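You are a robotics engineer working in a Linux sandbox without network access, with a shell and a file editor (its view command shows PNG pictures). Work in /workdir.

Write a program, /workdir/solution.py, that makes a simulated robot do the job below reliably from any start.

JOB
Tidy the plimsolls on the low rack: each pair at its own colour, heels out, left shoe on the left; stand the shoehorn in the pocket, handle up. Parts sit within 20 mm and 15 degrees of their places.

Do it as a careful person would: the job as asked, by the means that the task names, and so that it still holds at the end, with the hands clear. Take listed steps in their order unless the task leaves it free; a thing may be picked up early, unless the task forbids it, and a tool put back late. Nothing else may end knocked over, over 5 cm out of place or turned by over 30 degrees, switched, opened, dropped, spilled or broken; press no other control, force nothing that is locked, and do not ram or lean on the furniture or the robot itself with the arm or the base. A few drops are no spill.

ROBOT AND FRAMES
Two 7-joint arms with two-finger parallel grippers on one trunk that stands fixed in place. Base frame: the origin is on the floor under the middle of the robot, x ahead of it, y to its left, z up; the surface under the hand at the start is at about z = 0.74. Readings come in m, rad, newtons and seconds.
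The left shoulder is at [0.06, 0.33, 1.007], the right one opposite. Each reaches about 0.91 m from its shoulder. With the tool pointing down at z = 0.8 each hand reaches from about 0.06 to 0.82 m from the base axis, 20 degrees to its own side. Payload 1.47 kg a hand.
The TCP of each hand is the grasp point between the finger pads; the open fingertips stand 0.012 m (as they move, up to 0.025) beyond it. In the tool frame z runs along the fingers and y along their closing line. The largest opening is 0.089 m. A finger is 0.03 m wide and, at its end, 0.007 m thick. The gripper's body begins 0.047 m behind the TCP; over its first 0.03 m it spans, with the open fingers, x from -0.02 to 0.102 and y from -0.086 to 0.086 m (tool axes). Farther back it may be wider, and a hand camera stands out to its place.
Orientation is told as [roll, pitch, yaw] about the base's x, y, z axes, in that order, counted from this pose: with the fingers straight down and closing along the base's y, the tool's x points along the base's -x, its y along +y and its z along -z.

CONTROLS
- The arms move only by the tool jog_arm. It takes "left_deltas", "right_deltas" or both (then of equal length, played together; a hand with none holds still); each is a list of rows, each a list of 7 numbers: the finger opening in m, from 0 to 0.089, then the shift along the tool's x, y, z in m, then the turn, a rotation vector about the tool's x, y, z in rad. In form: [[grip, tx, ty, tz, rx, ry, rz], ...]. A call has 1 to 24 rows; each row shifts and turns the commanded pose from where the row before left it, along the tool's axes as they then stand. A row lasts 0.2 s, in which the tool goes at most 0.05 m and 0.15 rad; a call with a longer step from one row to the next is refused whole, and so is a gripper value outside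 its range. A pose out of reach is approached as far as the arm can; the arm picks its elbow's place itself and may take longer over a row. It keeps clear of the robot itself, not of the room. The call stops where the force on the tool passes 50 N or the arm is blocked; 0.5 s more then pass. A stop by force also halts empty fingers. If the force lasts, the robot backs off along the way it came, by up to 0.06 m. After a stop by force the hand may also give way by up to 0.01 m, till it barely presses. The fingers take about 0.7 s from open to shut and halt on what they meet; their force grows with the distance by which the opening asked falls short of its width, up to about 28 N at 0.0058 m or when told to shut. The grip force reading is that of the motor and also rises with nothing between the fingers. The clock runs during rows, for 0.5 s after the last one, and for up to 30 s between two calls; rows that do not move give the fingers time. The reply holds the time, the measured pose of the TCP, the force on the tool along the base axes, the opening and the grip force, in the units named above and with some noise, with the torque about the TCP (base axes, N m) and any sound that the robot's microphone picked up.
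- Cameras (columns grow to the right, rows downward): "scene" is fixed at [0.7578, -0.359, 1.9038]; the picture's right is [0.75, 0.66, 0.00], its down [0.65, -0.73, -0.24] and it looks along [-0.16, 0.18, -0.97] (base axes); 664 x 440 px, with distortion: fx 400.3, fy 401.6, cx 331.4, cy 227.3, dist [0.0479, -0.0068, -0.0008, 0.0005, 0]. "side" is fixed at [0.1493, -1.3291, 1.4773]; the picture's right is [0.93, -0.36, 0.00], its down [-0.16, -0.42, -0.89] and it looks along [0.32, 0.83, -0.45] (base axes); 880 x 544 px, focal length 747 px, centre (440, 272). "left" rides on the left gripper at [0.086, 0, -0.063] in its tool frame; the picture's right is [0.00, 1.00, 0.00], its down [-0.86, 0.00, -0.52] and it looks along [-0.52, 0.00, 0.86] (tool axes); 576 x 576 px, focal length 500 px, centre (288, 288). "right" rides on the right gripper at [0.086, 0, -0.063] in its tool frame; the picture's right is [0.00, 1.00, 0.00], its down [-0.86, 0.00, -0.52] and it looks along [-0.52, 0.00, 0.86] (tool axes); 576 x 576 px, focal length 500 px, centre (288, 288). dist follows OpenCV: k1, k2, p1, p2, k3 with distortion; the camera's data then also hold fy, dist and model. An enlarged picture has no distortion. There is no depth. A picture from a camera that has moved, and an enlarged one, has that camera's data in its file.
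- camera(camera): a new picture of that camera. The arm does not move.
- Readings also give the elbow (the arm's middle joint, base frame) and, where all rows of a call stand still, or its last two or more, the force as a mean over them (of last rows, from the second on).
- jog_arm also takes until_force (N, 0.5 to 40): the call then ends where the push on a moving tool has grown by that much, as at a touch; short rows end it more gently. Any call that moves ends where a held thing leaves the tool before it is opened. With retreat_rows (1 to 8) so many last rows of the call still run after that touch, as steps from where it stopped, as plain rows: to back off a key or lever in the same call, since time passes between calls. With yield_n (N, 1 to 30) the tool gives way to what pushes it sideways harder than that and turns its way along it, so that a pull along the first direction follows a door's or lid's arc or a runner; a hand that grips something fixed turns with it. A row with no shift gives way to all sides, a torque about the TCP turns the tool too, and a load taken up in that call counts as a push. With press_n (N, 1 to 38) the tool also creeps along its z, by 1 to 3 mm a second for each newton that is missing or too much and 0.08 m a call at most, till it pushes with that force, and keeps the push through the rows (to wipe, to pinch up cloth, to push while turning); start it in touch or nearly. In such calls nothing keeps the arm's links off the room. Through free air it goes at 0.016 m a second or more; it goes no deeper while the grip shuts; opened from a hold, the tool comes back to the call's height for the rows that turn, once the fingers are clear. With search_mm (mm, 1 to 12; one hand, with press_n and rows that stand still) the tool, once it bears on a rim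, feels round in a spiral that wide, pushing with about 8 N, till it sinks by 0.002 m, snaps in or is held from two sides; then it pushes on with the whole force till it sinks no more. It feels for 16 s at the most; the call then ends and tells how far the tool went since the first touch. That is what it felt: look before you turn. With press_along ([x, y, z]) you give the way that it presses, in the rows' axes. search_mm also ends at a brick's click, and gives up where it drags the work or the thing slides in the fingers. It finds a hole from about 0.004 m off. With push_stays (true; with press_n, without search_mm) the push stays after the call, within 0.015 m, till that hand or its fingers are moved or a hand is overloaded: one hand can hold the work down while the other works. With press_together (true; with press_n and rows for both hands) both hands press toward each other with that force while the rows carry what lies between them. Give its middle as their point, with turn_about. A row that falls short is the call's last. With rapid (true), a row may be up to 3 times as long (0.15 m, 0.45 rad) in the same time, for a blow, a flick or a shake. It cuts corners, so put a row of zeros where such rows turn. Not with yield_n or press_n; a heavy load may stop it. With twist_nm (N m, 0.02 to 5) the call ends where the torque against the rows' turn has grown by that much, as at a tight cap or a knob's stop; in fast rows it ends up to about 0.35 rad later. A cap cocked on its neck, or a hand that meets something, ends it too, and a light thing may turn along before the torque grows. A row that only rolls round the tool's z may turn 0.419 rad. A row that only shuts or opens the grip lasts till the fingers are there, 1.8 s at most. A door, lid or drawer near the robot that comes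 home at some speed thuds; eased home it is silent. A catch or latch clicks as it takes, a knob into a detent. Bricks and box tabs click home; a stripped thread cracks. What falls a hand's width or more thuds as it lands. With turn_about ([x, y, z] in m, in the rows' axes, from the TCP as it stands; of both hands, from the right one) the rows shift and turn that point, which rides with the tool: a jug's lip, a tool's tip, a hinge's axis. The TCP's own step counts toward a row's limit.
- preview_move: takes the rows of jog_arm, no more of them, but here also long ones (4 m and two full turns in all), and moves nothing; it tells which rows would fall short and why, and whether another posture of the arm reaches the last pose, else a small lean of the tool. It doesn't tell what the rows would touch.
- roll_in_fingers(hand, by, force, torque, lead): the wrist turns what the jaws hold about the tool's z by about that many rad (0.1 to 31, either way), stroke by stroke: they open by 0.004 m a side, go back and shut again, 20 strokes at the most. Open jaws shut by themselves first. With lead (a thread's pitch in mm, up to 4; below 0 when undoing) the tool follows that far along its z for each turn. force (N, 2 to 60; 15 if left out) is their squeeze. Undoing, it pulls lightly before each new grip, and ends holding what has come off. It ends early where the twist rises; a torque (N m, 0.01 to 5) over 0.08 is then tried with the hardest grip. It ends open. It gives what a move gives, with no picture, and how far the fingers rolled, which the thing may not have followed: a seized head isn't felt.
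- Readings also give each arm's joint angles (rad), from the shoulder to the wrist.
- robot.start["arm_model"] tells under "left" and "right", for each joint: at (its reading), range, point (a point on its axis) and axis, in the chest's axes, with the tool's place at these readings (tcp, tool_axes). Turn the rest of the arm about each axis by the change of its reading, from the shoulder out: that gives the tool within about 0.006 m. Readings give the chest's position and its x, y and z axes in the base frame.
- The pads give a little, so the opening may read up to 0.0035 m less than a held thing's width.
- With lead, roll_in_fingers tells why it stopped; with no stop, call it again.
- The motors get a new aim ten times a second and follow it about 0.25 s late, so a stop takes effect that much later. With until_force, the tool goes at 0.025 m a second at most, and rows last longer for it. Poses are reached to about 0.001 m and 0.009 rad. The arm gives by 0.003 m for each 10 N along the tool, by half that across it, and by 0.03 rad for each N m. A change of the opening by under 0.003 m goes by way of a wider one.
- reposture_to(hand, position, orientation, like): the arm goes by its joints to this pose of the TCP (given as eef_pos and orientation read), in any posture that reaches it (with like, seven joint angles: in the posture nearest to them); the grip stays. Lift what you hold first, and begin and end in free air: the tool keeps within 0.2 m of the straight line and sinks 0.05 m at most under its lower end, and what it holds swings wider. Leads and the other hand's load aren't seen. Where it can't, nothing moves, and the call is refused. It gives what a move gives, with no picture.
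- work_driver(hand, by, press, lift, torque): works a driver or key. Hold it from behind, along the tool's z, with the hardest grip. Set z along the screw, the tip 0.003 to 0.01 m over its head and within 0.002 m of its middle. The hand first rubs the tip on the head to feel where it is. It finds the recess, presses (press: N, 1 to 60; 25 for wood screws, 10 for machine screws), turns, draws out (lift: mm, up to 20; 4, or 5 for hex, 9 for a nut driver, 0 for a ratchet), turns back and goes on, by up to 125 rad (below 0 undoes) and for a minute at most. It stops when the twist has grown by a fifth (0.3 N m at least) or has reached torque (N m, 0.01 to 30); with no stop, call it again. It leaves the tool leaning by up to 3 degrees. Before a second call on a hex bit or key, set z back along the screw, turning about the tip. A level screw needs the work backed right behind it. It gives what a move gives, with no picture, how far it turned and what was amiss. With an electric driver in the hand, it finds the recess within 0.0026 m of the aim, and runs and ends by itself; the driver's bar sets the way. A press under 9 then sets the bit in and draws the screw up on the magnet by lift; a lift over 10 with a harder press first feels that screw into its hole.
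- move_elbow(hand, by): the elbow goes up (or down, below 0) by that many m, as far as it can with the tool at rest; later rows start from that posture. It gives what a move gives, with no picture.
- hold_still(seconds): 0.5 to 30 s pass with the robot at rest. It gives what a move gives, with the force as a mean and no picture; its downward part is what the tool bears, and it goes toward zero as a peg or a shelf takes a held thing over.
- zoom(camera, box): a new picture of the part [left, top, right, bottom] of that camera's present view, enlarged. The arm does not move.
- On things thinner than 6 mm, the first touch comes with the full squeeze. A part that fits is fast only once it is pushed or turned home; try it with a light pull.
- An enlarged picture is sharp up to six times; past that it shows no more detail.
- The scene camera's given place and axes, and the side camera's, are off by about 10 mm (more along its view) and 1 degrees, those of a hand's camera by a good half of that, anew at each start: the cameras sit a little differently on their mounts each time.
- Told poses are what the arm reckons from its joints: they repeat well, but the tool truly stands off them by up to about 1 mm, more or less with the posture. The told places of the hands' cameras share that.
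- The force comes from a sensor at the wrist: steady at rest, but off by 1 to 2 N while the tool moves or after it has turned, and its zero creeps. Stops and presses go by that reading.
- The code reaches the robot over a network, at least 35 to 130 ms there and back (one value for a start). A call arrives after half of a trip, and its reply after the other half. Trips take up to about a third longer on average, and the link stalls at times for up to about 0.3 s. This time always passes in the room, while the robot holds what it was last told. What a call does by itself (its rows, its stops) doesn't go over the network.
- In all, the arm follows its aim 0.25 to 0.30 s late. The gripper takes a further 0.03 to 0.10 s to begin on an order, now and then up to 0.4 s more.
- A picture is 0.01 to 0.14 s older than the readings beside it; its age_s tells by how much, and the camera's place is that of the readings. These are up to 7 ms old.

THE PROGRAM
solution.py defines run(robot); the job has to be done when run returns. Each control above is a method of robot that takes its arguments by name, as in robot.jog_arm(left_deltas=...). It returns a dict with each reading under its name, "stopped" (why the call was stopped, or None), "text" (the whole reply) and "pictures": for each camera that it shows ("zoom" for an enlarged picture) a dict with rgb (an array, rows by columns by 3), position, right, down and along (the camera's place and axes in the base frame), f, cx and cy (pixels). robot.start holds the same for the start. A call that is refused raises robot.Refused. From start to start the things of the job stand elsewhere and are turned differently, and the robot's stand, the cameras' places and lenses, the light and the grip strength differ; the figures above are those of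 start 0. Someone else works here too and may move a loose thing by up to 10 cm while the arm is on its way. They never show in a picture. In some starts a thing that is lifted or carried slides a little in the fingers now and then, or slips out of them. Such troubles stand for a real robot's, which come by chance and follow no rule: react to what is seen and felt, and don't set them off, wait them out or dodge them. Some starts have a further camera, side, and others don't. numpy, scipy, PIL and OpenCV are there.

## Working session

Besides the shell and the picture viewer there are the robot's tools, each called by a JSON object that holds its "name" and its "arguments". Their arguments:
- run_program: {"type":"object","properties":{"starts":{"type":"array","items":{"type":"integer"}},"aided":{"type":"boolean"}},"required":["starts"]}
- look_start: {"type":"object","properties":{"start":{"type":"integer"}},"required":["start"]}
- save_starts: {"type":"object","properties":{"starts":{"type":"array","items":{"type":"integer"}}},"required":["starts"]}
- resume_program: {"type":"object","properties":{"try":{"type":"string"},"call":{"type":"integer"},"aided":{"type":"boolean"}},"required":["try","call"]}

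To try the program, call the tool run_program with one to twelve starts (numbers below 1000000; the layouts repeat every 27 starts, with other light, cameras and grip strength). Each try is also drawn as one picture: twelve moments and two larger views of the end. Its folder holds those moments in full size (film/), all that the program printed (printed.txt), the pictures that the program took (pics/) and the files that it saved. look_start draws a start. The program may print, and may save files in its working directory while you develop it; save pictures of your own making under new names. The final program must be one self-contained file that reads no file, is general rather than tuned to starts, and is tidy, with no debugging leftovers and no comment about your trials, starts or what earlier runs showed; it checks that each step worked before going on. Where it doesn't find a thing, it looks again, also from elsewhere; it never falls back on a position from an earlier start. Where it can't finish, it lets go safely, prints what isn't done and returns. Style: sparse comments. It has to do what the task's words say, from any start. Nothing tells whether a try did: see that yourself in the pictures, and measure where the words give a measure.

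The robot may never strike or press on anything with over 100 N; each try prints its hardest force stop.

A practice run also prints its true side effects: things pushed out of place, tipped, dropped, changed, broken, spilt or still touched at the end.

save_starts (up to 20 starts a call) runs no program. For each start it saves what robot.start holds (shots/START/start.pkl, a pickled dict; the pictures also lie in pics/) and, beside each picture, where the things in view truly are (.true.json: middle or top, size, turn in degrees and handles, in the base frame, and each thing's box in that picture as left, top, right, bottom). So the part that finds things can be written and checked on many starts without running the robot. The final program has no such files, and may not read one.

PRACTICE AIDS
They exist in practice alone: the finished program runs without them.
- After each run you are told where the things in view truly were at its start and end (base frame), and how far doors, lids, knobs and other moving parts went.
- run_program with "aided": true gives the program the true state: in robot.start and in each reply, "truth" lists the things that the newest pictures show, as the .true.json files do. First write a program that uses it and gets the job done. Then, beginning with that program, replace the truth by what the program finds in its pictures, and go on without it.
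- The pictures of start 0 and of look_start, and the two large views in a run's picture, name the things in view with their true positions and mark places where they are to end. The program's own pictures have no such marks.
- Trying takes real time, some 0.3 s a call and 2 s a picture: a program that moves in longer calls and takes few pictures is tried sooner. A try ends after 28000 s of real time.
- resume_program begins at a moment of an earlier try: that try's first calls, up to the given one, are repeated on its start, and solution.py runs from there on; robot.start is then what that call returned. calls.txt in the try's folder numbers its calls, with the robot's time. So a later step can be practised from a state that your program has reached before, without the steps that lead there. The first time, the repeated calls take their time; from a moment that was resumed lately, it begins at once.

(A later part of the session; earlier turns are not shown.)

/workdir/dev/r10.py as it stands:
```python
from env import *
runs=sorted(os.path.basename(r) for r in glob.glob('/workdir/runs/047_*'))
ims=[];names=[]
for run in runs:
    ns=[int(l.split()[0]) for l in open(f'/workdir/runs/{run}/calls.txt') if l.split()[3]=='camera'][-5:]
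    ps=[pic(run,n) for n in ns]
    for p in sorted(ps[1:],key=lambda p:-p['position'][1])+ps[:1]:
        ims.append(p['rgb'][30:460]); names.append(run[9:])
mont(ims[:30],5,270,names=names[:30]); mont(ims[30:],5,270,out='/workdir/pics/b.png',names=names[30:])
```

View /workdir/pics/a.png

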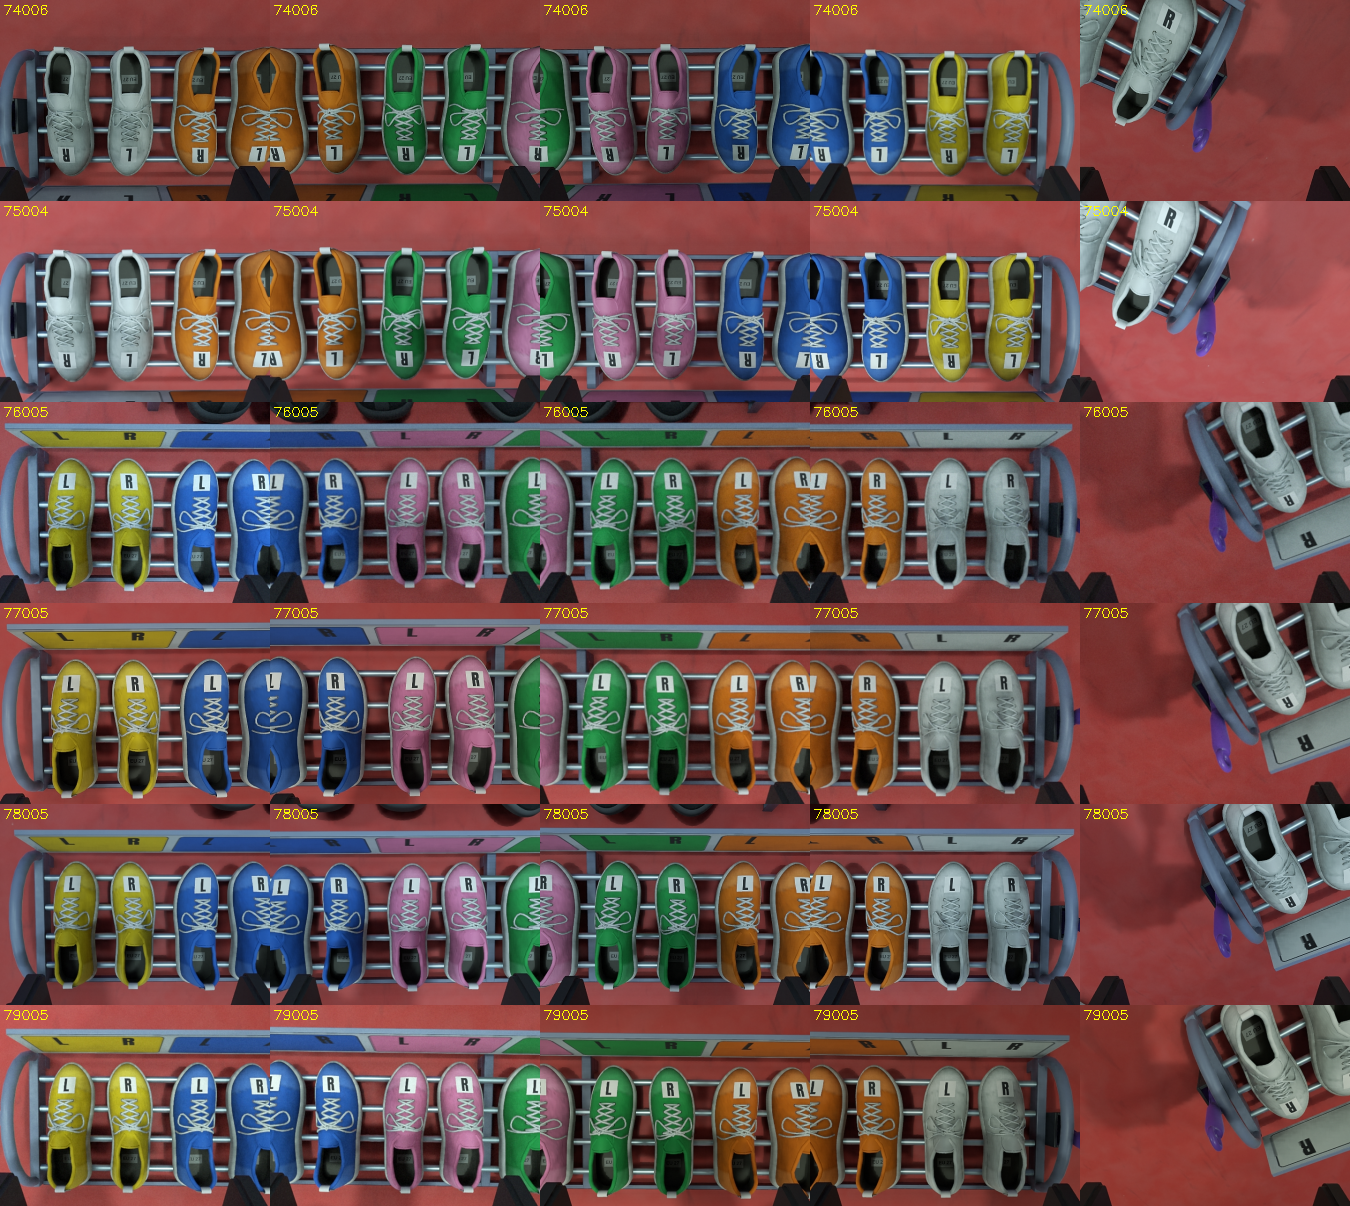

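View /workdir/pics/b.png

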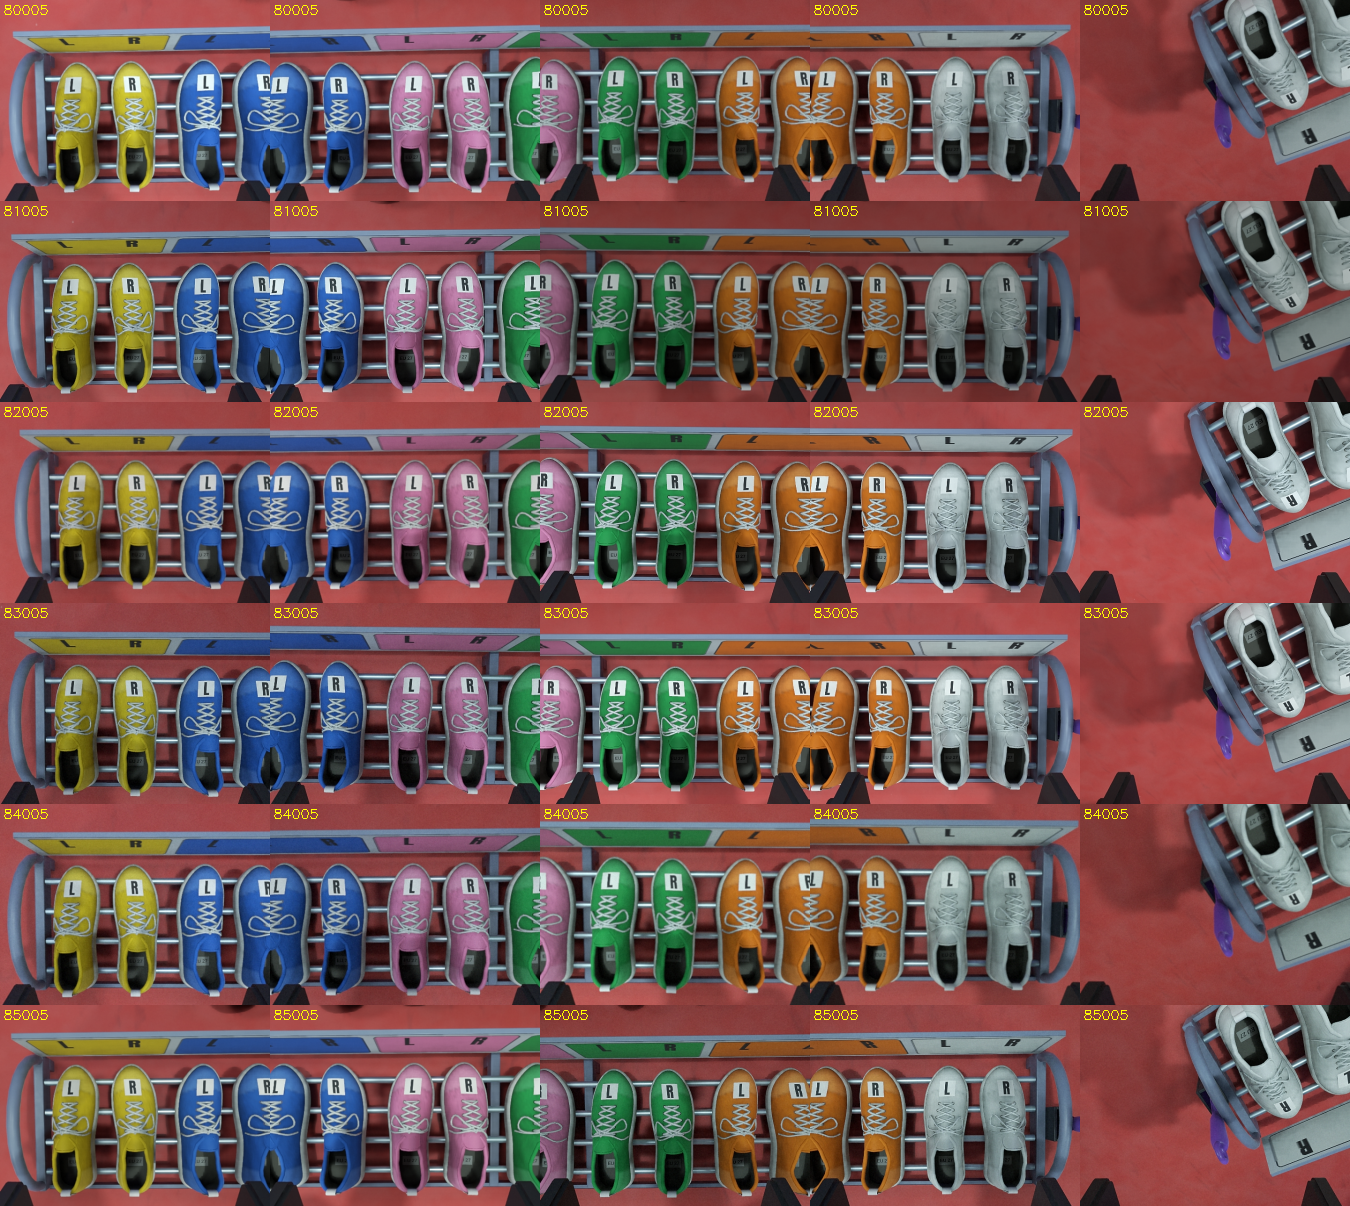

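{"name": "run_program", "arguments": {"starts": [86005,87005,88005,89005,90005,91005,92005,93005,94005,95005,96005,97005]}}

```text
start 86005: the program ran to its end; ended at 735 s after 425 calls; force stops 0; side effects: none; picture: runs/048_start86005/film.png
truly, at the start (base frame, m): low plimsoll rack middle [0.676, 0.206, 0.806], turned -88.0 degrees; yellow plimsoll middle [0.666, 0.342, 0.819], turned 4.0 degrees; yellow plimsoll middle [0.683, -0.174, 0.819], turned -179.0 degrees; blue plimsoll middle [0.656, 0.436, 0.819], turned -178.0 degrees; blue plimsoll middle [0.656, 0.514, 0.819], turned 180.0 degrees; pink plimsoll middle [0.646, 0.688, 0.819], turned -175.0 degrees; pink plimsoll middle [0.674, 0.092, 0.819], turned 1.0 degrees; green plimsoll middle [0.686, -0.251, 0.819], turned -175.0 degrees; green plimsoll middle [0.656, 0.608, 0.819], turned 4.0 degrees; orange plimsoll middle [0.679, -0.079, 0.819], turned -178.0 degrees; orange plimsoll middle [0.678, -0.002, 0.819], turned -180.0 degrees; white plimsoll middle [0.67, 0.172, 0.818], turned -179.0 degrees; white plimsoll middle [0.669, 0.264, 0.819], turned 0.0 degrees; shoehorn middle [0.492, -0.205, 0.747], turned -80.0 degrees
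truly, at the end (base frame, m): low plimsoll rack middle [0.676, 0.206, 0.806], turned -88.0 degrees; yellow plimsoll middle [0.648, 0.689, 0.819], turned 4.0 degrees; yellow plimsoll middle [0.652, 0.607, 0.819], turned 2.0 degrees; blue plimsoll middle [0.656, 0.515, 0.819], turned 3.0 degrees; blue plimsoll middle [0.66, 0.434, 0.819], turned 2.0 degrees; pink plimsoll middle [0.66, 0.339, 0.819], turned 2.0 degrees; pink plimsoll middle [0.665, 0.262, 0.819], turned 1.0 degrees; green plimsoll middle [0.668, 0.172, 0.819], turned 4.0 degrees; green plimsoll middle [0.671, 0.093, 0.819], turned 1.0 degrees; orange plimsoll middle [0.675, -0.001, 0.819], turned 3.0 degrees; orange plimsoll middle [0.679, -0.081, 0.819], turned 2.0 degrees; white plimsoll middle [0.682, -0.175, 0.818], turned 5.0 degrees; white plimsoll middle [0.687, -0.254, 0.819], turned 3.0 degrees; shoehorn middle [0.686, -0.327, 0.839], turned -92.0 degrees
All plimsolls and the shoehorn are in place.

start 87005: the program ran to its end; ended at 664 s after 380 calls; force stops 0; side effects: none; picture: runs/048_start87005/film.png
truly, at the start (base frame, m): low plimsoll rack middle [0.624, 0.139, 0.806], turned -91.0 degrees; yellow plimsoll middle [0.621, 0.276, 0.819], turned 1.0 degrees; yellow plimsoll middle [0.612, -0.24, 0.819], turned 178.0 degrees; blue plimsoll middle [0.616, 0.37, 0.819], turned 179.0 degrees; blue plimsoll middle [0.619, 0.448, 0.819], turned 177.0 degrees; pink plimsoll middle [0.618, 0.622, 0.819], turned -178.0 degrees; pink plimsoll middle [0.616, 0.026, 0.819], turned -2.0 degrees; green plimsoll middle [0.611, -0.318, 0.819], turned -178.0 degrees; green plimsoll middle [0.624, 0.542, 0.819], turned 1.0 degrees; orange plimsoll middle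 [0.612, -0.146, 0.819], turned 179.0 degrees; orange plimsoll middle [0.615, -0.068, 0.819], turned 177.0 degrees; white plimsoll middle [0.617, 0.106, 0.818], turned 178.0 degrees; white plimsoll middle [0.62, 0.198, 0.819], turned -3.0 degrees; shoehorn middle [0.442, -0.243, 0.747], turned -119.0 degrees
truly, at the end (base frame, m): low plimsoll rack middle [0.624, 0.139, 0.806], turned -91.0 degrees; yellow plimsoll middle [0.623, 0.624, 0.819], turned 1.0 degrees; yellow plimsoll middle [0.622, 0.542, 0.819], turned -2.0 degrees; blue plimsoll middle [0.62, 0.449, 0.819], turned 0.0 degrees; blue plimsoll middle [0.619, 0.368, 0.819], turned -2.0 degrees; pink plimsoll middle [0.617, 0.274, 0.819], turned -1.0 degrees; pink plimsoll middle [0.616, 0.198, 0.819], turned -2.0 degrees; green plimsoll middle [0.617, 0.108, 0.819], turned 0.0 degrees; green plimsoll middle [0.611, 0.025, 0.819], turned -2.0 degrees; orange plimsoll middle [0.613, -0.068, 0.819], turned 0.0 degrees; orange plimsoll middle [0.613, -0.146, 0.819], turned -1.0 degrees; white plimsoll middle [0.611, -0.241, 0.818], turned -2.0 degrees; white plimsoll middle [0.611, -0.319, 0.819], turned 0.0 degrees; shoehorn middle [0.62, -0.393, 0.839], turned -92.0 degrees
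All plimsolls and the shoehorn are in place.

start 88005: the program ran to its end; ended at 744 s after 423 calls; force stops 0; side effects: none; picture: runs/048_start88005/film.png
truly, at the start (base frame, m): low plimsoll rack middle [0.629, 0.141, 0.806], turned -90.0 degrees; yellow plimsoll middle [0.623, 0.277, 0.819], turned 2.0 degrees; yellow plimsoll middle [0.624, -0.239, 0.819], turned 179.0 degrees; blue plimsoll middle [0.616, 0.372, 0.819], turned 180.0 degrees; blue plimsoll middle [0.618, 0.449, 0.819], turned 178.0 degrees; pink plimsoll middle [0.614, 0.624, 0.819], turned -177.0 degrees; pink plimsoll middle [0.623, 0.028, 0.819], turned -1.0 degrees; green plimsoll middle [0.624, -0.316, 0.819], turned -177.0 degrees; green plimsoll middle [0.621, 0.544, 0.819], turned 2.0 degrees; orange plimsoll middle [0.622, -0.144, 0.819], turned -180.0 degrees; orange plimsoll middle [0.624, -0.067, 0.819], turned 178.0 degrees; white plimsoll middle [0.622, 0.108, 0.818], turned 179.0 degrees; white plimsoll middle [0.624, 0.2, 0.819], turned -2.0 degrees; shoehorn middle [0.468, -0.267, 0.747], turned -80.0 degrees
truly, at the end (base frame, m): low plimsoll rack middle [0.629, 0.141, 0.806], turned -90.0 degrees; yellow plimsoll middle [0.617, 0.625, 0.819], turned 2.0 degrees; yellow plimsoll middle [0.619, 0.545, 0.819], turned 0.0 degrees; blue plimsoll middle [0.62, 0.454, 0.819], turned 1.0 degrees; blue plimsoll middle [0.62, 0.372, 0.819], turned -1.0 degrees; pink plimsoll middle [0.618, 0.277, 0.819], turned 1.0 degrees; pink plimsoll middle [0.62, 0.199, 0.819], turned -1.0 degrees; green plimsoll middle [0.622, 0.108, 0.819], turned 1.0 degrees; green plimsoll middle [0.622, 0.029, 0.819], turned -1.0 degrees; orange plimsoll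 middle [0.623, -0.066, 0.819], turned 1.0 degrees; orange plimsoll middle [0.624, -0.147, 0.819], turned -1.0 degrees; white plimsoll middle [0.618, -0.241, 0.818], turned 1.0 degrees; white plimsoll middle [0.624, -0.32, 0.819], turned 0.0 degrees; shoehorn middle [0.624, -0.392, 0.839], turned -92.0 degrees
The white R plimsoll needs another try.
The shoehorn needs another try.
All plimsolls and the shoehorn are in place.

start 89005: the program ran to its end; ended at 654 s after 368 calls; force stops 0; side effects: none; picture: runs/048_start89005/film.png
truly, at the start (base frame, m): low plimsoll rack middle [0.562, 0.198, 0.806], turned -91.0 degrees; yellow plimsoll middle [0.559, 0.335, 0.819], turned 1.0 degrees; yellow plimsoll middle [0.548, -0.181, 0.819], turned 178.0 degrees; blue plimsoll middle [0.554, 0.429, 0.819], turned 178.0 degrees; blue plimsoll middle [0.558, 0.507, 0.819], turned 177.0 degrees; pink plimsoll middle [0.558, 0.681, 0.819], turned -178.0 degrees; pink plimsoll middle [0.553, 0.085, 0.819], turned -2.0 degrees; green plimsoll middle [0.546, -0.259, 0.819], turned -179.0 degrees; green plimsoll middle [0.564, 0.601, 0.819], turned 1.0 degrees; orange plimsoll middle [0.548, -0.087, 0.819], turned 179.0 degrees; orange plimsoll middle [0.552, -0.009, 0.819], turned 177.0 degrees; white plimsoll middle [0.554, 0.165, 0.818], turned 178.0 degrees; white plimsoll middle [0.558, 0.257, 0.819], turned -3.0 degrees; shoehorn middle [0.394, -0.102, 0.747], turned -100.0 degrees
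truly, at the end (base frame, m): low plimsoll rack middle [0.562, 0.198, 0.806], turned -91.0 degrees; yellow plimsoll middle [0.561, 0.685, 0.819], turned 1.0 degrees; yellow plimsoll middle [0.561, 0.604, 0.819], turned -2.0 degrees; blue plimsoll middle [0.558, 0.51, 0.819], turned 0.0 degrees; blue plimsoll middle [0.559, 0.431, 0.819], turned -2.0 degrees; pink plimsoll middle [0.556, 0.336, 0.819], turned 0.0 degrees; pink plimsoll middle [0.556, 0.259, 0.819], turned -2.0 degrees; green plimsoll middle [0.551, 0.168, 0.819], turned 0.0 degrees; green plimsoll middle [0.553, 0.086, 0.819], turned -2.0 degrees; orange plimsoll middle [0.552, -0.008, 0.819], turned 1.0 degrees; orange plimsoll middle [0.548, -0.086, 0.819], turned -2.0 degrees; white plimsoll middle [0.549, -0.18, 0.818], turned 1.0 degrees; white plimsoll middle [0.549, -0.261, 0.819], turned -1.0 degrees; shoehorn middle [0.551, -0.334, 0.839], turned -87.0 degrees
All plimsolls and the shoehorn are in place.

start 90005: the program ran to its end; ended at 681 s after 376 calls; force stops 0; side effects: none; picture: runs/048_start90005/film.png
truly, at the start (base frame, m): low plimsoll rack middle [0.582, 0.01, 0.806], turned -92.0 degrees; yellow plimsoll middle [0.582, 0.147, 0.819], turned -1.0 degrees; yellow plimsoll middle [0.559, -0.369, 0.819], turned 177.0 degrees; blue plimsoll middle [0.58, 0.241, 0.819], turned 177.0 degrees; blue plimsoll middle [0.586, 0.319, 0.819], turned 175.0 degrees; pink plimsoll middle [0.59, 0.493, 0.819], turned -180.0 degrees; pink plimsoll middle [0.571, -0.103, 0.819], turned -4.0 degrees; green plimsoll middle [0.556, -0.446, 0.819], turned -180.0 degrees; green plimsoll middle [0.593, 0.413, 0.819], turned -1.0 degrees; orange plimsoll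 middle [0.562, -0.274, 0.819], turned 178.0 degrees; orange plimsoll middle [0.567, -0.197, 0.819], turned 176.0 degrees; white plimsoll middle [0.573, -0.023, 0.818], turned 177.0 degrees; white plimsoll middle [0.58, 0.069, 0.819], turned -4.0 degrees; shoehorn middle [0.37, -0.181, 0.747], turned -98.0 degrees
truly, at the end (base frame, m): low plimsoll rack middle [0.582, 0.01, 0.806], turned -92.0 degrees; yellow plimsoll middle [0.596, 0.494, 0.819], turned -1.0 degrees; yellow plimsoll middle [0.591, 0.413, 0.819], turned -3.0 degrees; blue plimsoll middle [0.587, 0.321, 0.819], turned -1.0 degrees; blue plimsoll middle [0.582, 0.239, 0.819], turned -3.0 degrees; pink plimsoll middle [0.58, 0.145, 0.819], turned -2.0 degrees; pink plimsoll middle [0.577, 0.067, 0.819], turned -4.0 degrees; green plimsoll middle [0.575, -0.022, 0.819], turned -1.0 degrees; green plimsoll middle [0.571, -0.103, 0.819], turned -4.0 degrees; orange plimsoll middle [0.565, -0.197, 0.819], turned -1.0 degrees; orange plimsoll middle [0.564, -0.276, 0.819], turned -4.0 degrees; white plimsoll middle [0.563, -0.368, 0.818], turned -3.0 degrees; white plimsoll middle [0.557, -0.451, 0.819], turned -3.0 degrees; shoehorn middle [0.556, -0.522, 0.839], turned -91.0 degrees
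All plimsolls and the shoehorn are in place.

start 91005: the program ran to its end; ended at 677 s after 394 calls; force stops 0; side effects: none; picture: runs/048_start91005/film.png
truly, at the start (base frame, m): low plimsoll rack middle [0.559, 0.09, 0.806], turned -87.0 degrees; yellow plimsoll middle [0.546, 0.226, 0.819], turned 5.0 degrees; yellow plimsoll middle [0.571, -0.289, 0.819], turned -178.0 degrees; blue plimsoll middle [0.535, 0.32, 0.819], turned -178.0 degrees; blue plimsoll middle [0.534, 0.398, 0.819], turned -179.0 degrees; pink plimsoll middle [0.522, 0.571, 0.819], turned -175.0 degrees; pink plimsoll middle [0.558, -0.024, 0.819], turned 2.0 degrees; green plimsoll middle [0.574, -0.367, 0.819], turned -175.0 degrees; green plimsoll middle [0.533, 0.492, 0.819], turned 5.0 degrees; orange plimsoll middle [0.565, -0.195, 0.819], turned -177.0 degrees; orange plimsoll middle [0.563, -0.118, 0.819], turned -179.0 degrees; white plimsoll middle [0.553, 0.056, 0.818], turned -178.0 degrees; white plimsoll middle [0.551, 0.148, 0.819], turned 1.0 degrees; shoehorn middle [0.358, -0.227, 0.747], turned -83.0 degrees
truly, at the end (base frame, m): low plimsoll rack middle [0.559, 0.09, 0.806], turned -87.0 degrees; yellow plimsoll middle [0.527, 0.573, 0.819], turned 5.0 degrees; yellow plimsoll middle [0.531, 0.491, 0.819], turned 2.0 degrees; blue plimsoll middle [0.535, 0.399, 0.819], turned 4.0 degrees; blue plimsoll middle [0.539, 0.32, 0.819], turned 2.0 degrees; pink plimsoll middle [0.543, 0.226, 0.819], turned 4.0 degrees; pink plimsoll middle [0.547, 0.148, 0.819], turned 2.0 degrees; green plimsoll middle [0.554, 0.058, 0.819], turned 4.0 degrees; green plimsoll middle [0.558, -0.023, 0.819], turned 1.0 degrees; orange plimsoll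 middle [0.561, -0.116, 0.819], turned 4.0 degrees; orange plimsoll middle [0.566, -0.195, 0.819], turned 2.0 degrees; white plimsoll middle [0.57, -0.29, 0.818], turned 3.0 degrees; white plimsoll middle [0.575, -0.369, 0.819], turned 3.0 degrees; shoehorn middle [0.579, -0.443, 0.839], turned -92.0 degrees
All plimsolls and the shoehorn are in place.

start 92005: the program ran to its end; ended at 662 s after 383 calls; force stops 0; side effects: none; picture: runs/048_start92005/film.png
truly, at the start (base frame, m): low plimsoll rack middle [0.523, -0.077, 0.806], turned -93.0 degrees; yellow plimsoll middle [0.525, 0.06, 0.819], turned -2.0 degrees; yellow plimsoll middle [0.495, -0.455, 0.819], turned 176.0 degrees; blue plimsoll middle [0.524, 0.155, 0.819], turned 176.0 degrees; blue plimsoll middle [0.531, 0.232, 0.819], turned 175.0 degrees; pink plimsoll middle [0.537, 0.406, 0.819], turned 179.0 degrees; pink plimsoll middle [0.51, -0.189, 0.819], turned -4.0 degrees; green plimsoll middle [0.49, -0.533, 0.819], turned 179.0 degrees; green plimsoll middle [0.54, 0.326, 0.819], turned -1.0 degrees; orange plimsoll middle [0.499, -0.361, 0.819], turned 177.0 degrees; orange plimsoll middle [0.505, -0.283, 0.819], turned 175.0 degrees; white plimsoll middle [0.514, -0.109, 0.818], turned 176.0 degrees; white plimsoll middle [0.521, -0.017, 0.819], turned -5.0 degrees; shoehorn middle [0.318, -0.221, 0.747], turned -79.0 degrees; trail shoe middle [0.84, 0.118, 1.017], turned -1.0 degrees; trail shoe middle [0.838, 0.231, 1.017], turned 1.0 degrees
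truly, at the end (base frame, m): low plimsoll rack middle [0.523, -0.077, 0.806], turned -93.0 degrees; yellow plimsoll middle [0.541, 0.408, 0.819], turned -1.0 degrees; yellow plimsoll middle [0.536, 0.326, 0.819], turned -3.0 degrees; blue plimsoll middle [0.531, 0.233, 0.819], turned -2.0 degrees; blue plimsoll middle [0.528, 0.154, 0.819], turned -4.0 degrees; pink plimsoll middle [0.521, 0.059, 0.819], turned -3.0 degrees; pink plimsoll middle [0.518, -0.018, 0.819], turned -4.0 degrees; green plimsoll middle [0.514, -0.108, 0.819], turned -2.0 degrees; green plimsoll middle [0.508, -0.192, 0.819], turned -5.0 degrees; orange plimsoll middle [0.501, -0.283, 0.819], turned -2.0 degrees; orange plimsoll middle [0.498, -0.362, 0.819], turned -5.0 degrees; white plimsoll middle [0.491, -0.454, 0.818], turned -2.0 degrees; white plimsoll middle [0.49, -0.535, 0.819], turned -5.0 degrees; shoehorn middle [0.484, -0.608, 0.839], turned -92.0 degrees
All plimsolls and the shoehorn are in place.

start 93005: the program ran to its end; ended at 675 s after 394 calls; force stops 0; side effects: none; picture: runs/048_start93005/film.png
truly, at the start (base frame, m): low plimsoll rack middle [0.592, 0.174, 0.806], turned -88.0 degrees; yellow plimsoll middle [0.582, 0.311, 0.819], turned 4.0 degrees; yellow plimsoll middle [0.597, -0.205, 0.819], turned -179.0 degrees; blue plimsoll middle [0.572, 0.405, 0.819], turned -179.0 degrees; blue plimsoll middle [0.573, 0.483, 0.819], turned 180.0 degrees; pink plimsoll middle [0.564, 0.657, 0.819], turned -176.0 degrees; pink plimsoll middle [0.589, 0.061, 0.819], turned 1.0 degrees; green plimsoll middle [0.599, -0.283, 0.819], turned -176.0 degrees; green plimsoll middle [0.573, 0.577, 0.819], turned 4.0 degrees; orange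 plimsoll middle [0.593, -0.111, 0.819], turned -178.0 degrees; orange plimsoll middle [0.592, -0.033, 0.819], turned 180.0 degrees; white plimsoll middle [0.586, 0.141, 0.818], turned -179.0 degrees; white plimsoll middle [0.585, 0.233, 0.819], turned 0.0 degrees; shoehorn middle [0.384, -0.173, 0.747], turned -95.0 degrees
truly, at the end (base frame, m): low plimsoll rack middle [0.592, 0.174, 0.806], turned -88.0 degrees; yellow plimsoll middle [0.567, 0.659, 0.819], turned 4.0 degrees; yellow plimsoll middle [0.569, 0.578, 0.819], turned 2.0 degrees; blue plimsoll middle [0.573, 0.484, 0.819], turned 3.0 degrees; blue plimsoll middle [0.577, 0.406, 0.819], turned 1.0 degrees; pink plimsoll middle [0.578, 0.31, 0.819], turned 3.0 degrees; pink plimsoll middle [0.581, 0.233, 0.819], turned 1.0 degrees; green plimsoll middle [0.584, 0.143, 0.819], turned 3.0 degrees; green plimsoll middle [0.587, 0.062, 0.819], turned 0.0 degrees; orange plimsoll middle [0.59, -0.033, 0.819], turned 3.0 degrees; orange plimsoll middle [0.592, -0.11, 0.819], turned 1.0 degrees; white plimsoll middle [0.596, -0.206, 0.818], turned 1.0 degrees; white plimsoll middle [0.6, -0.284, 0.819], turned 2.0 degrees; shoehorn middle [0.606, -0.358, 0.839], turned -85.0 degrees
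The yellow L plimsoll needs another try.
All plimsolls and the shoehorn are in place.

start 94005: the program ran to its end; ended at 698 s after 409 calls; force stops 0; side effects: none; picture: runs/048_start94005/film.png
truly, at the start (base frame, m): low plimsoll rack middle [0.615, 0.115, 0.806], turned -92.0 degrees; yellow plimsoll middle [0.614, 0.252, 0.819], turned -1.0 degrees; yellow plimsoll middle [0.593, -0.264, 0.819], turned 177.0 degrees; blue plimsoll middle [0.612, 0.346, 0.819], turned 177.0 degrees; blue plimsoll middle [0.617, 0.424, 0.819], turned 176.0 degrees; pink plimsoll middle [0.621, 0.598, 0.819], turned -180.0 degrees; pink plimsoll middle [0.604, 0.002, 0.819], turned -3.0 degrees; green plimsoll middle [0.589, -0.342, 0.819], turned -180.0 degrees; green plimsoll middle [0.625, 0.518, 0.819], turned 0.0 degrees; orange plimsoll middle [0.595, -0.17, 0.819], turned 178.0 degrees; orange plimsoll middle [0.6, -0.092, 0.819], turned 176.0 degrees; white plimsoll middle [0.606, 0.082, 0.818], turned 177.0 degrees; white plimsoll middle [0.612, 0.174, 0.819], turned -4.0 degrees; shoehorn middle [0.45, -0.176, 0.747], turned -92.0 degrees
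truly, at the end (base frame, m): low plimsoll rack middle [0.615, 0.115, 0.806], turned -92.0 degrees; yellow plimsoll middle [0.625, 0.6, 0.819], turned -1.0 degrees; yellow plimsoll middle [0.624, 0.519, 0.819], turned -3.0 degrees; blue plimsoll middle [0.62, 0.426, 0.819], turned -1.0 degrees; blue plimsoll middle [0.616, 0.347, 0.819], turned -4.0 degrees; pink plimsoll middle [0.612, 0.251, 0.819], turned -2.0 degrees; pink plimsoll middle [0.61, 0.175, 0.819], turned -4.0 degrees; green plimsoll middle [0.607, 0.083, 0.819], turned -1.0 degrees; green plimsoll middle [0.603, 0.003, 0.819], turned -3.0 degrees; orange plimsoll middle [0.601, -0.091, 0.819], turned -1.0 degrees; orange plimsoll middle [0.596, -0.169, 0.819], turned -2.0 degrees; white plimsoll middle [0.592, -0.265, 0.818], turned -2.0 degrees; white plimsoll middle [0.589, -0.343, 0.819], turned -2.0 degrees; shoehorn middle [0.586, -0.418, 0.839], turned -100.0 degrees
The shoehorn needs another try.
All plimsolls and the shoehorn are in place.

start 95005: the program ran to its end; ended at 686 s after 382 calls; force stops 0; side effects: none; picture: runs/048_start95005/film.png
truly, at the start (base frame, m): low plimsoll rack middle [0.671, -0.018, 0.806], turned -86.0 degrees; yellow plimsoll middle [0.657, 0.119, 0.819], turned 5.0 degrees; yellow plimsoll middle [0.687, -0.396, 0.819], turned -177.0 degrees; blue plimsoll middle [0.645, 0.212, 0.819], turned -177.0 degrees; blue plimsoll middle [0.643, 0.29, 0.819], turned -179.0 degrees; pink plimsoll middle [0.629, 0.464, 0.819], turned -174.0 degrees; pink plimsoll middle [0.671, -0.131, 0.819], turned 2.0 degrees; green plimsoll middle [0.691, -0.474, 0.819], turned -174.0 degrees; green plimsoll middle [0.641, 0.384, 0.819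], turned 5.0 degrees; orange plimsoll middle [0.68, -0.303, 0.819], turned -176.0 degrees; orange plimsoll middle [0.677, -0.225, 0.819], turned -179.0 degrees; white plimsoll middle [0.666, -0.051, 0.818], turned -178.0 degrees; white plimsoll middle [0.662, 0.041, 0.819], turned 1.0 degrees; shoehorn middle [0.479, -0.272, 0.747], turned -105.0 degrees
truly, at the end (base frame, m): low plimsoll rack middle [0.671, -0.018, 0.806], turned -86.0 degrees; yellow plimsoll middle [0.633, 0.466, 0.819], turned 5.0 degrees; yellow plimsoll middle [0.639, 0.384, 0.819], turned 3.0 degrees; blue plimsoll middle [0.643, 0.291, 0.819], turned 5.0 degrees; blue plimsoll middle [0.649, 0.213, 0.819], turned 3.0 degrees; pink plimsoll middle [0.654, 0.117, 0.819], turned 4.0 degrees; pink plimsoll middle [0.658, 0.041, 0.819], turned 3.0 degrees; green plimsoll middle [0.664, -0.049, 0.819], turned 5.0 degrees; green plimsoll middle [0.672, -0.133, 0.819], turned 4.0 degrees; orange plimsoll middle [0.675, -0.225, 0.819], turned 4.0 degrees; orange plimsoll middle [0.68, -0.302, 0.819], turned 3.0 degrees; white plimsoll middle [0.686, -0.397, 0.818], turned 4.0 degrees; white plimsoll middle [0.693, -0.476, 0.819], turned 4.0 degrees; shoehorn middle [0.703, -0.549, 0.839], turned -84.0 degrees
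The blue L plimsoll needs another try.
All plimsolls and the shoehorn are in place.

start 96005: the program ran to its end; ended at 676 s after 394 calls; force stops 0; side effects: none; picture: runs/048_start96005/film.png
truly, at the start (base frame, m): low plimsoll rack middle [0.617, 0.07, 0.806], turned -90.0 degrees; yellow plimsoll middle [0.613, 0.207, 0.819], turned 1.0 degrees; yellow plimsoll middle [0.607, -0.309, 0.819], turned 179.0 degrees; blue plimsoll middle [0.608, 0.301, 0.819], turned 179.0 degrees; blue plimsoll middle [0.611, 0.379, 0.819], turned 177.0 degrees; pink plimsoll middle [0.609, 0.553, 0.819], turned -178.0 degrees; pink plimsoll middle [0.61, -0.043, 0.819], turned -2.0 degrees; green plimsoll middle [0.605, -0.387, 0.819], turned -178.0 degrees; green plimsoll middle [0.616, 0.473, 0.819], turned 1.0 degrees; orange plimsoll middle [0.606, -0.215, 0.819], turned 180.0 degrees; orange plimsoll middle [0.609, -0.137, 0.819], turned 177.0 degrees; white plimsoll middle [0.61, 0.037, 0.818], turned 178.0 degrees; white plimsoll middle [0.613, 0.129, 0.819], turned -3.0 degrees; shoehorn middle [0.41, -0.09, 0.747], turned -96.0 degrees
truly, at the end (base frame, m): low plimsoll rack middle [0.617, 0.07, 0.806], turned -90.0 degrees; yellow plimsoll middle [0.613, 0.554, 0.819], turned 1.0 degrees; yellow plimsoll middle [0.612, 0.472, 0.819], turned -1.0 degrees; blue plimsoll middle [0.611, 0.379, 0.819], turned 0.0 degrees; blue plimsoll middle [0.611, 0.299, 0.819], turned -2.0 degrees; pink plimsoll middle [0.609, 0.205, 0.819], turned 0.0 degrees; pink plimsoll middle [0.609, 0.127, 0.819], turned -2.0 degrees; green plimsoll middle [0.608, 0.038, 0.819], turned 1.0 degrees; green plimsoll middle [0.608, -0.044, 0.819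], turned -2.0 degrees; orange plimsoll middle [0.607, -0.137, 0.819], turned 1.0 degrees; orange plimsoll middle [0.608, -0.217, 0.819], turned -2.0 degrees; white plimsoll middle [0.606, -0.311, 0.818], turned 0.0 degrees; white plimsoll middle [0.606, -0.39, 0.819], turned 0.0 degrees; shoehorn middle [0.606, -0.463, 0.839], turned -95.0 degrees
The white L plimsoll needs another try.
The orange R plimsoll needs another try.
All plimsolls and the shoehorn are in place.

start 97005: the program ran to its end; ended at 718 s after 412 calls; force stops 0; side effects: none; picture: runs/048_start97005/film.png
truly, at the start (base frame, m): low plimsoll rack middle [0.564, 0.021, 0.806], turned -90.0 degrees; yellow plimsoll middle [0.559, 0.158, 0.819], turned 1.0 degrees; yellow plimsoll middle [0.556, -0.358, 0.819], turned 179.0 degrees; blue plimsoll middle [0.553, 0.252, 0.819], turned 179.0 degrees; blue plimsoll middle [0.556, 0.33, 0.819], turned 178.0 degrees; pink plimsoll middle [0.553, 0.504, 0.819], turned -178.0 degrees; pink plimsoll middle [0.557, -0.092, 0.819], turned -1.0 degrees; green plimsoll middle [0.555, -0.436, 0.819], turned -178.0 degrees; green plimsoll middle [0.56, 0.424, 0.819], turned 2.0 degrees; orange plimsoll middle [0.555, -0.264, 0.819], turned 180.0 degrees; orange plimsoll middle [0.557, -0.186, 0.819], turned 178.0 degrees; white plimsoll middle [0.557, -0.012, 0.818], turned 179.0 degrees; white plimsoll middle [0.559, 0.08, 0.819], turned -2.0 degrees; shoehorn middle [0.412, -0.282, 0.747], turned -88.0 degrees; trail shoe middle [0.89, 0.169, 1.017], turned -1.0 degrees
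truly, at the end (base frame, m): low plimsoll rack middle [0.564, 0.021, 0.806], turned -90.0 degrees; yellow plimsoll middle [0.557, 0.506, 0.819], turned 1.0 degrees; yellow plimsoll middle [0.557, 0.424, 0.819], turned -1.0 degrees; blue plimsoll middle [0.557, 0.331, 0.819], turned 1.0 degrees; blue plimsoll middle [0.557, 0.252, 0.819], turned -1.0 degrees; pink plimsoll middle [0.557, 0.156, 0.819], turned 1.0 degrees; pink plimsoll middle [0.555, 0.08, 0.819], turned -1.0 degrees; green plimsoll middle [0.556, -0.01, 0.819], turned 1.0 degrees; green plimsoll middle [0.556, -0.091, 0.819], turned -2.0 degrees; orange plimsoll middle [0.556, -0.184, 0.819], turned 2.0 degrees; orange plimsoll middle [0.557, -0.264, 0.819], turned -2.0 degrees; white plimsoll middle [0.556, -0.357, 0.818], turned 1.0 degrees; white plimsoll middle [0.555, -0.438, 0.819], turned 0.0 degrees; shoehorn middle [0.56, -0.512, 0.839], turned -90.0 degrees
All plimsolls and the shoehorn are in place.
```

```bash
cd /workdir/dev && sed -i 's/047_/048_/' r10.py && python r10.py; cmp /workdir/solution.py /workdir/dev/solution_047.py && echo same; cat /workdir/runs/04[78]_*/printed.txt | sort | uniq -c; grep -l another /workdir/runs/04[78]_*/printed.txt | wc -l
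```

```text
same
     24 All plimsolls and the shoehorn are in place.
      1 The blue L plimsoll needs another try.
      1 The orange R plimsoll needs another try.
      3 The shoehorn needs another try.
      1 The shoehorn slipped out of the fingers.
      3 The white L plimsoll needs another try.
      1 The white R plimsoll needs another try.
      1 The yellow L plimsoll needs another try.
8
```

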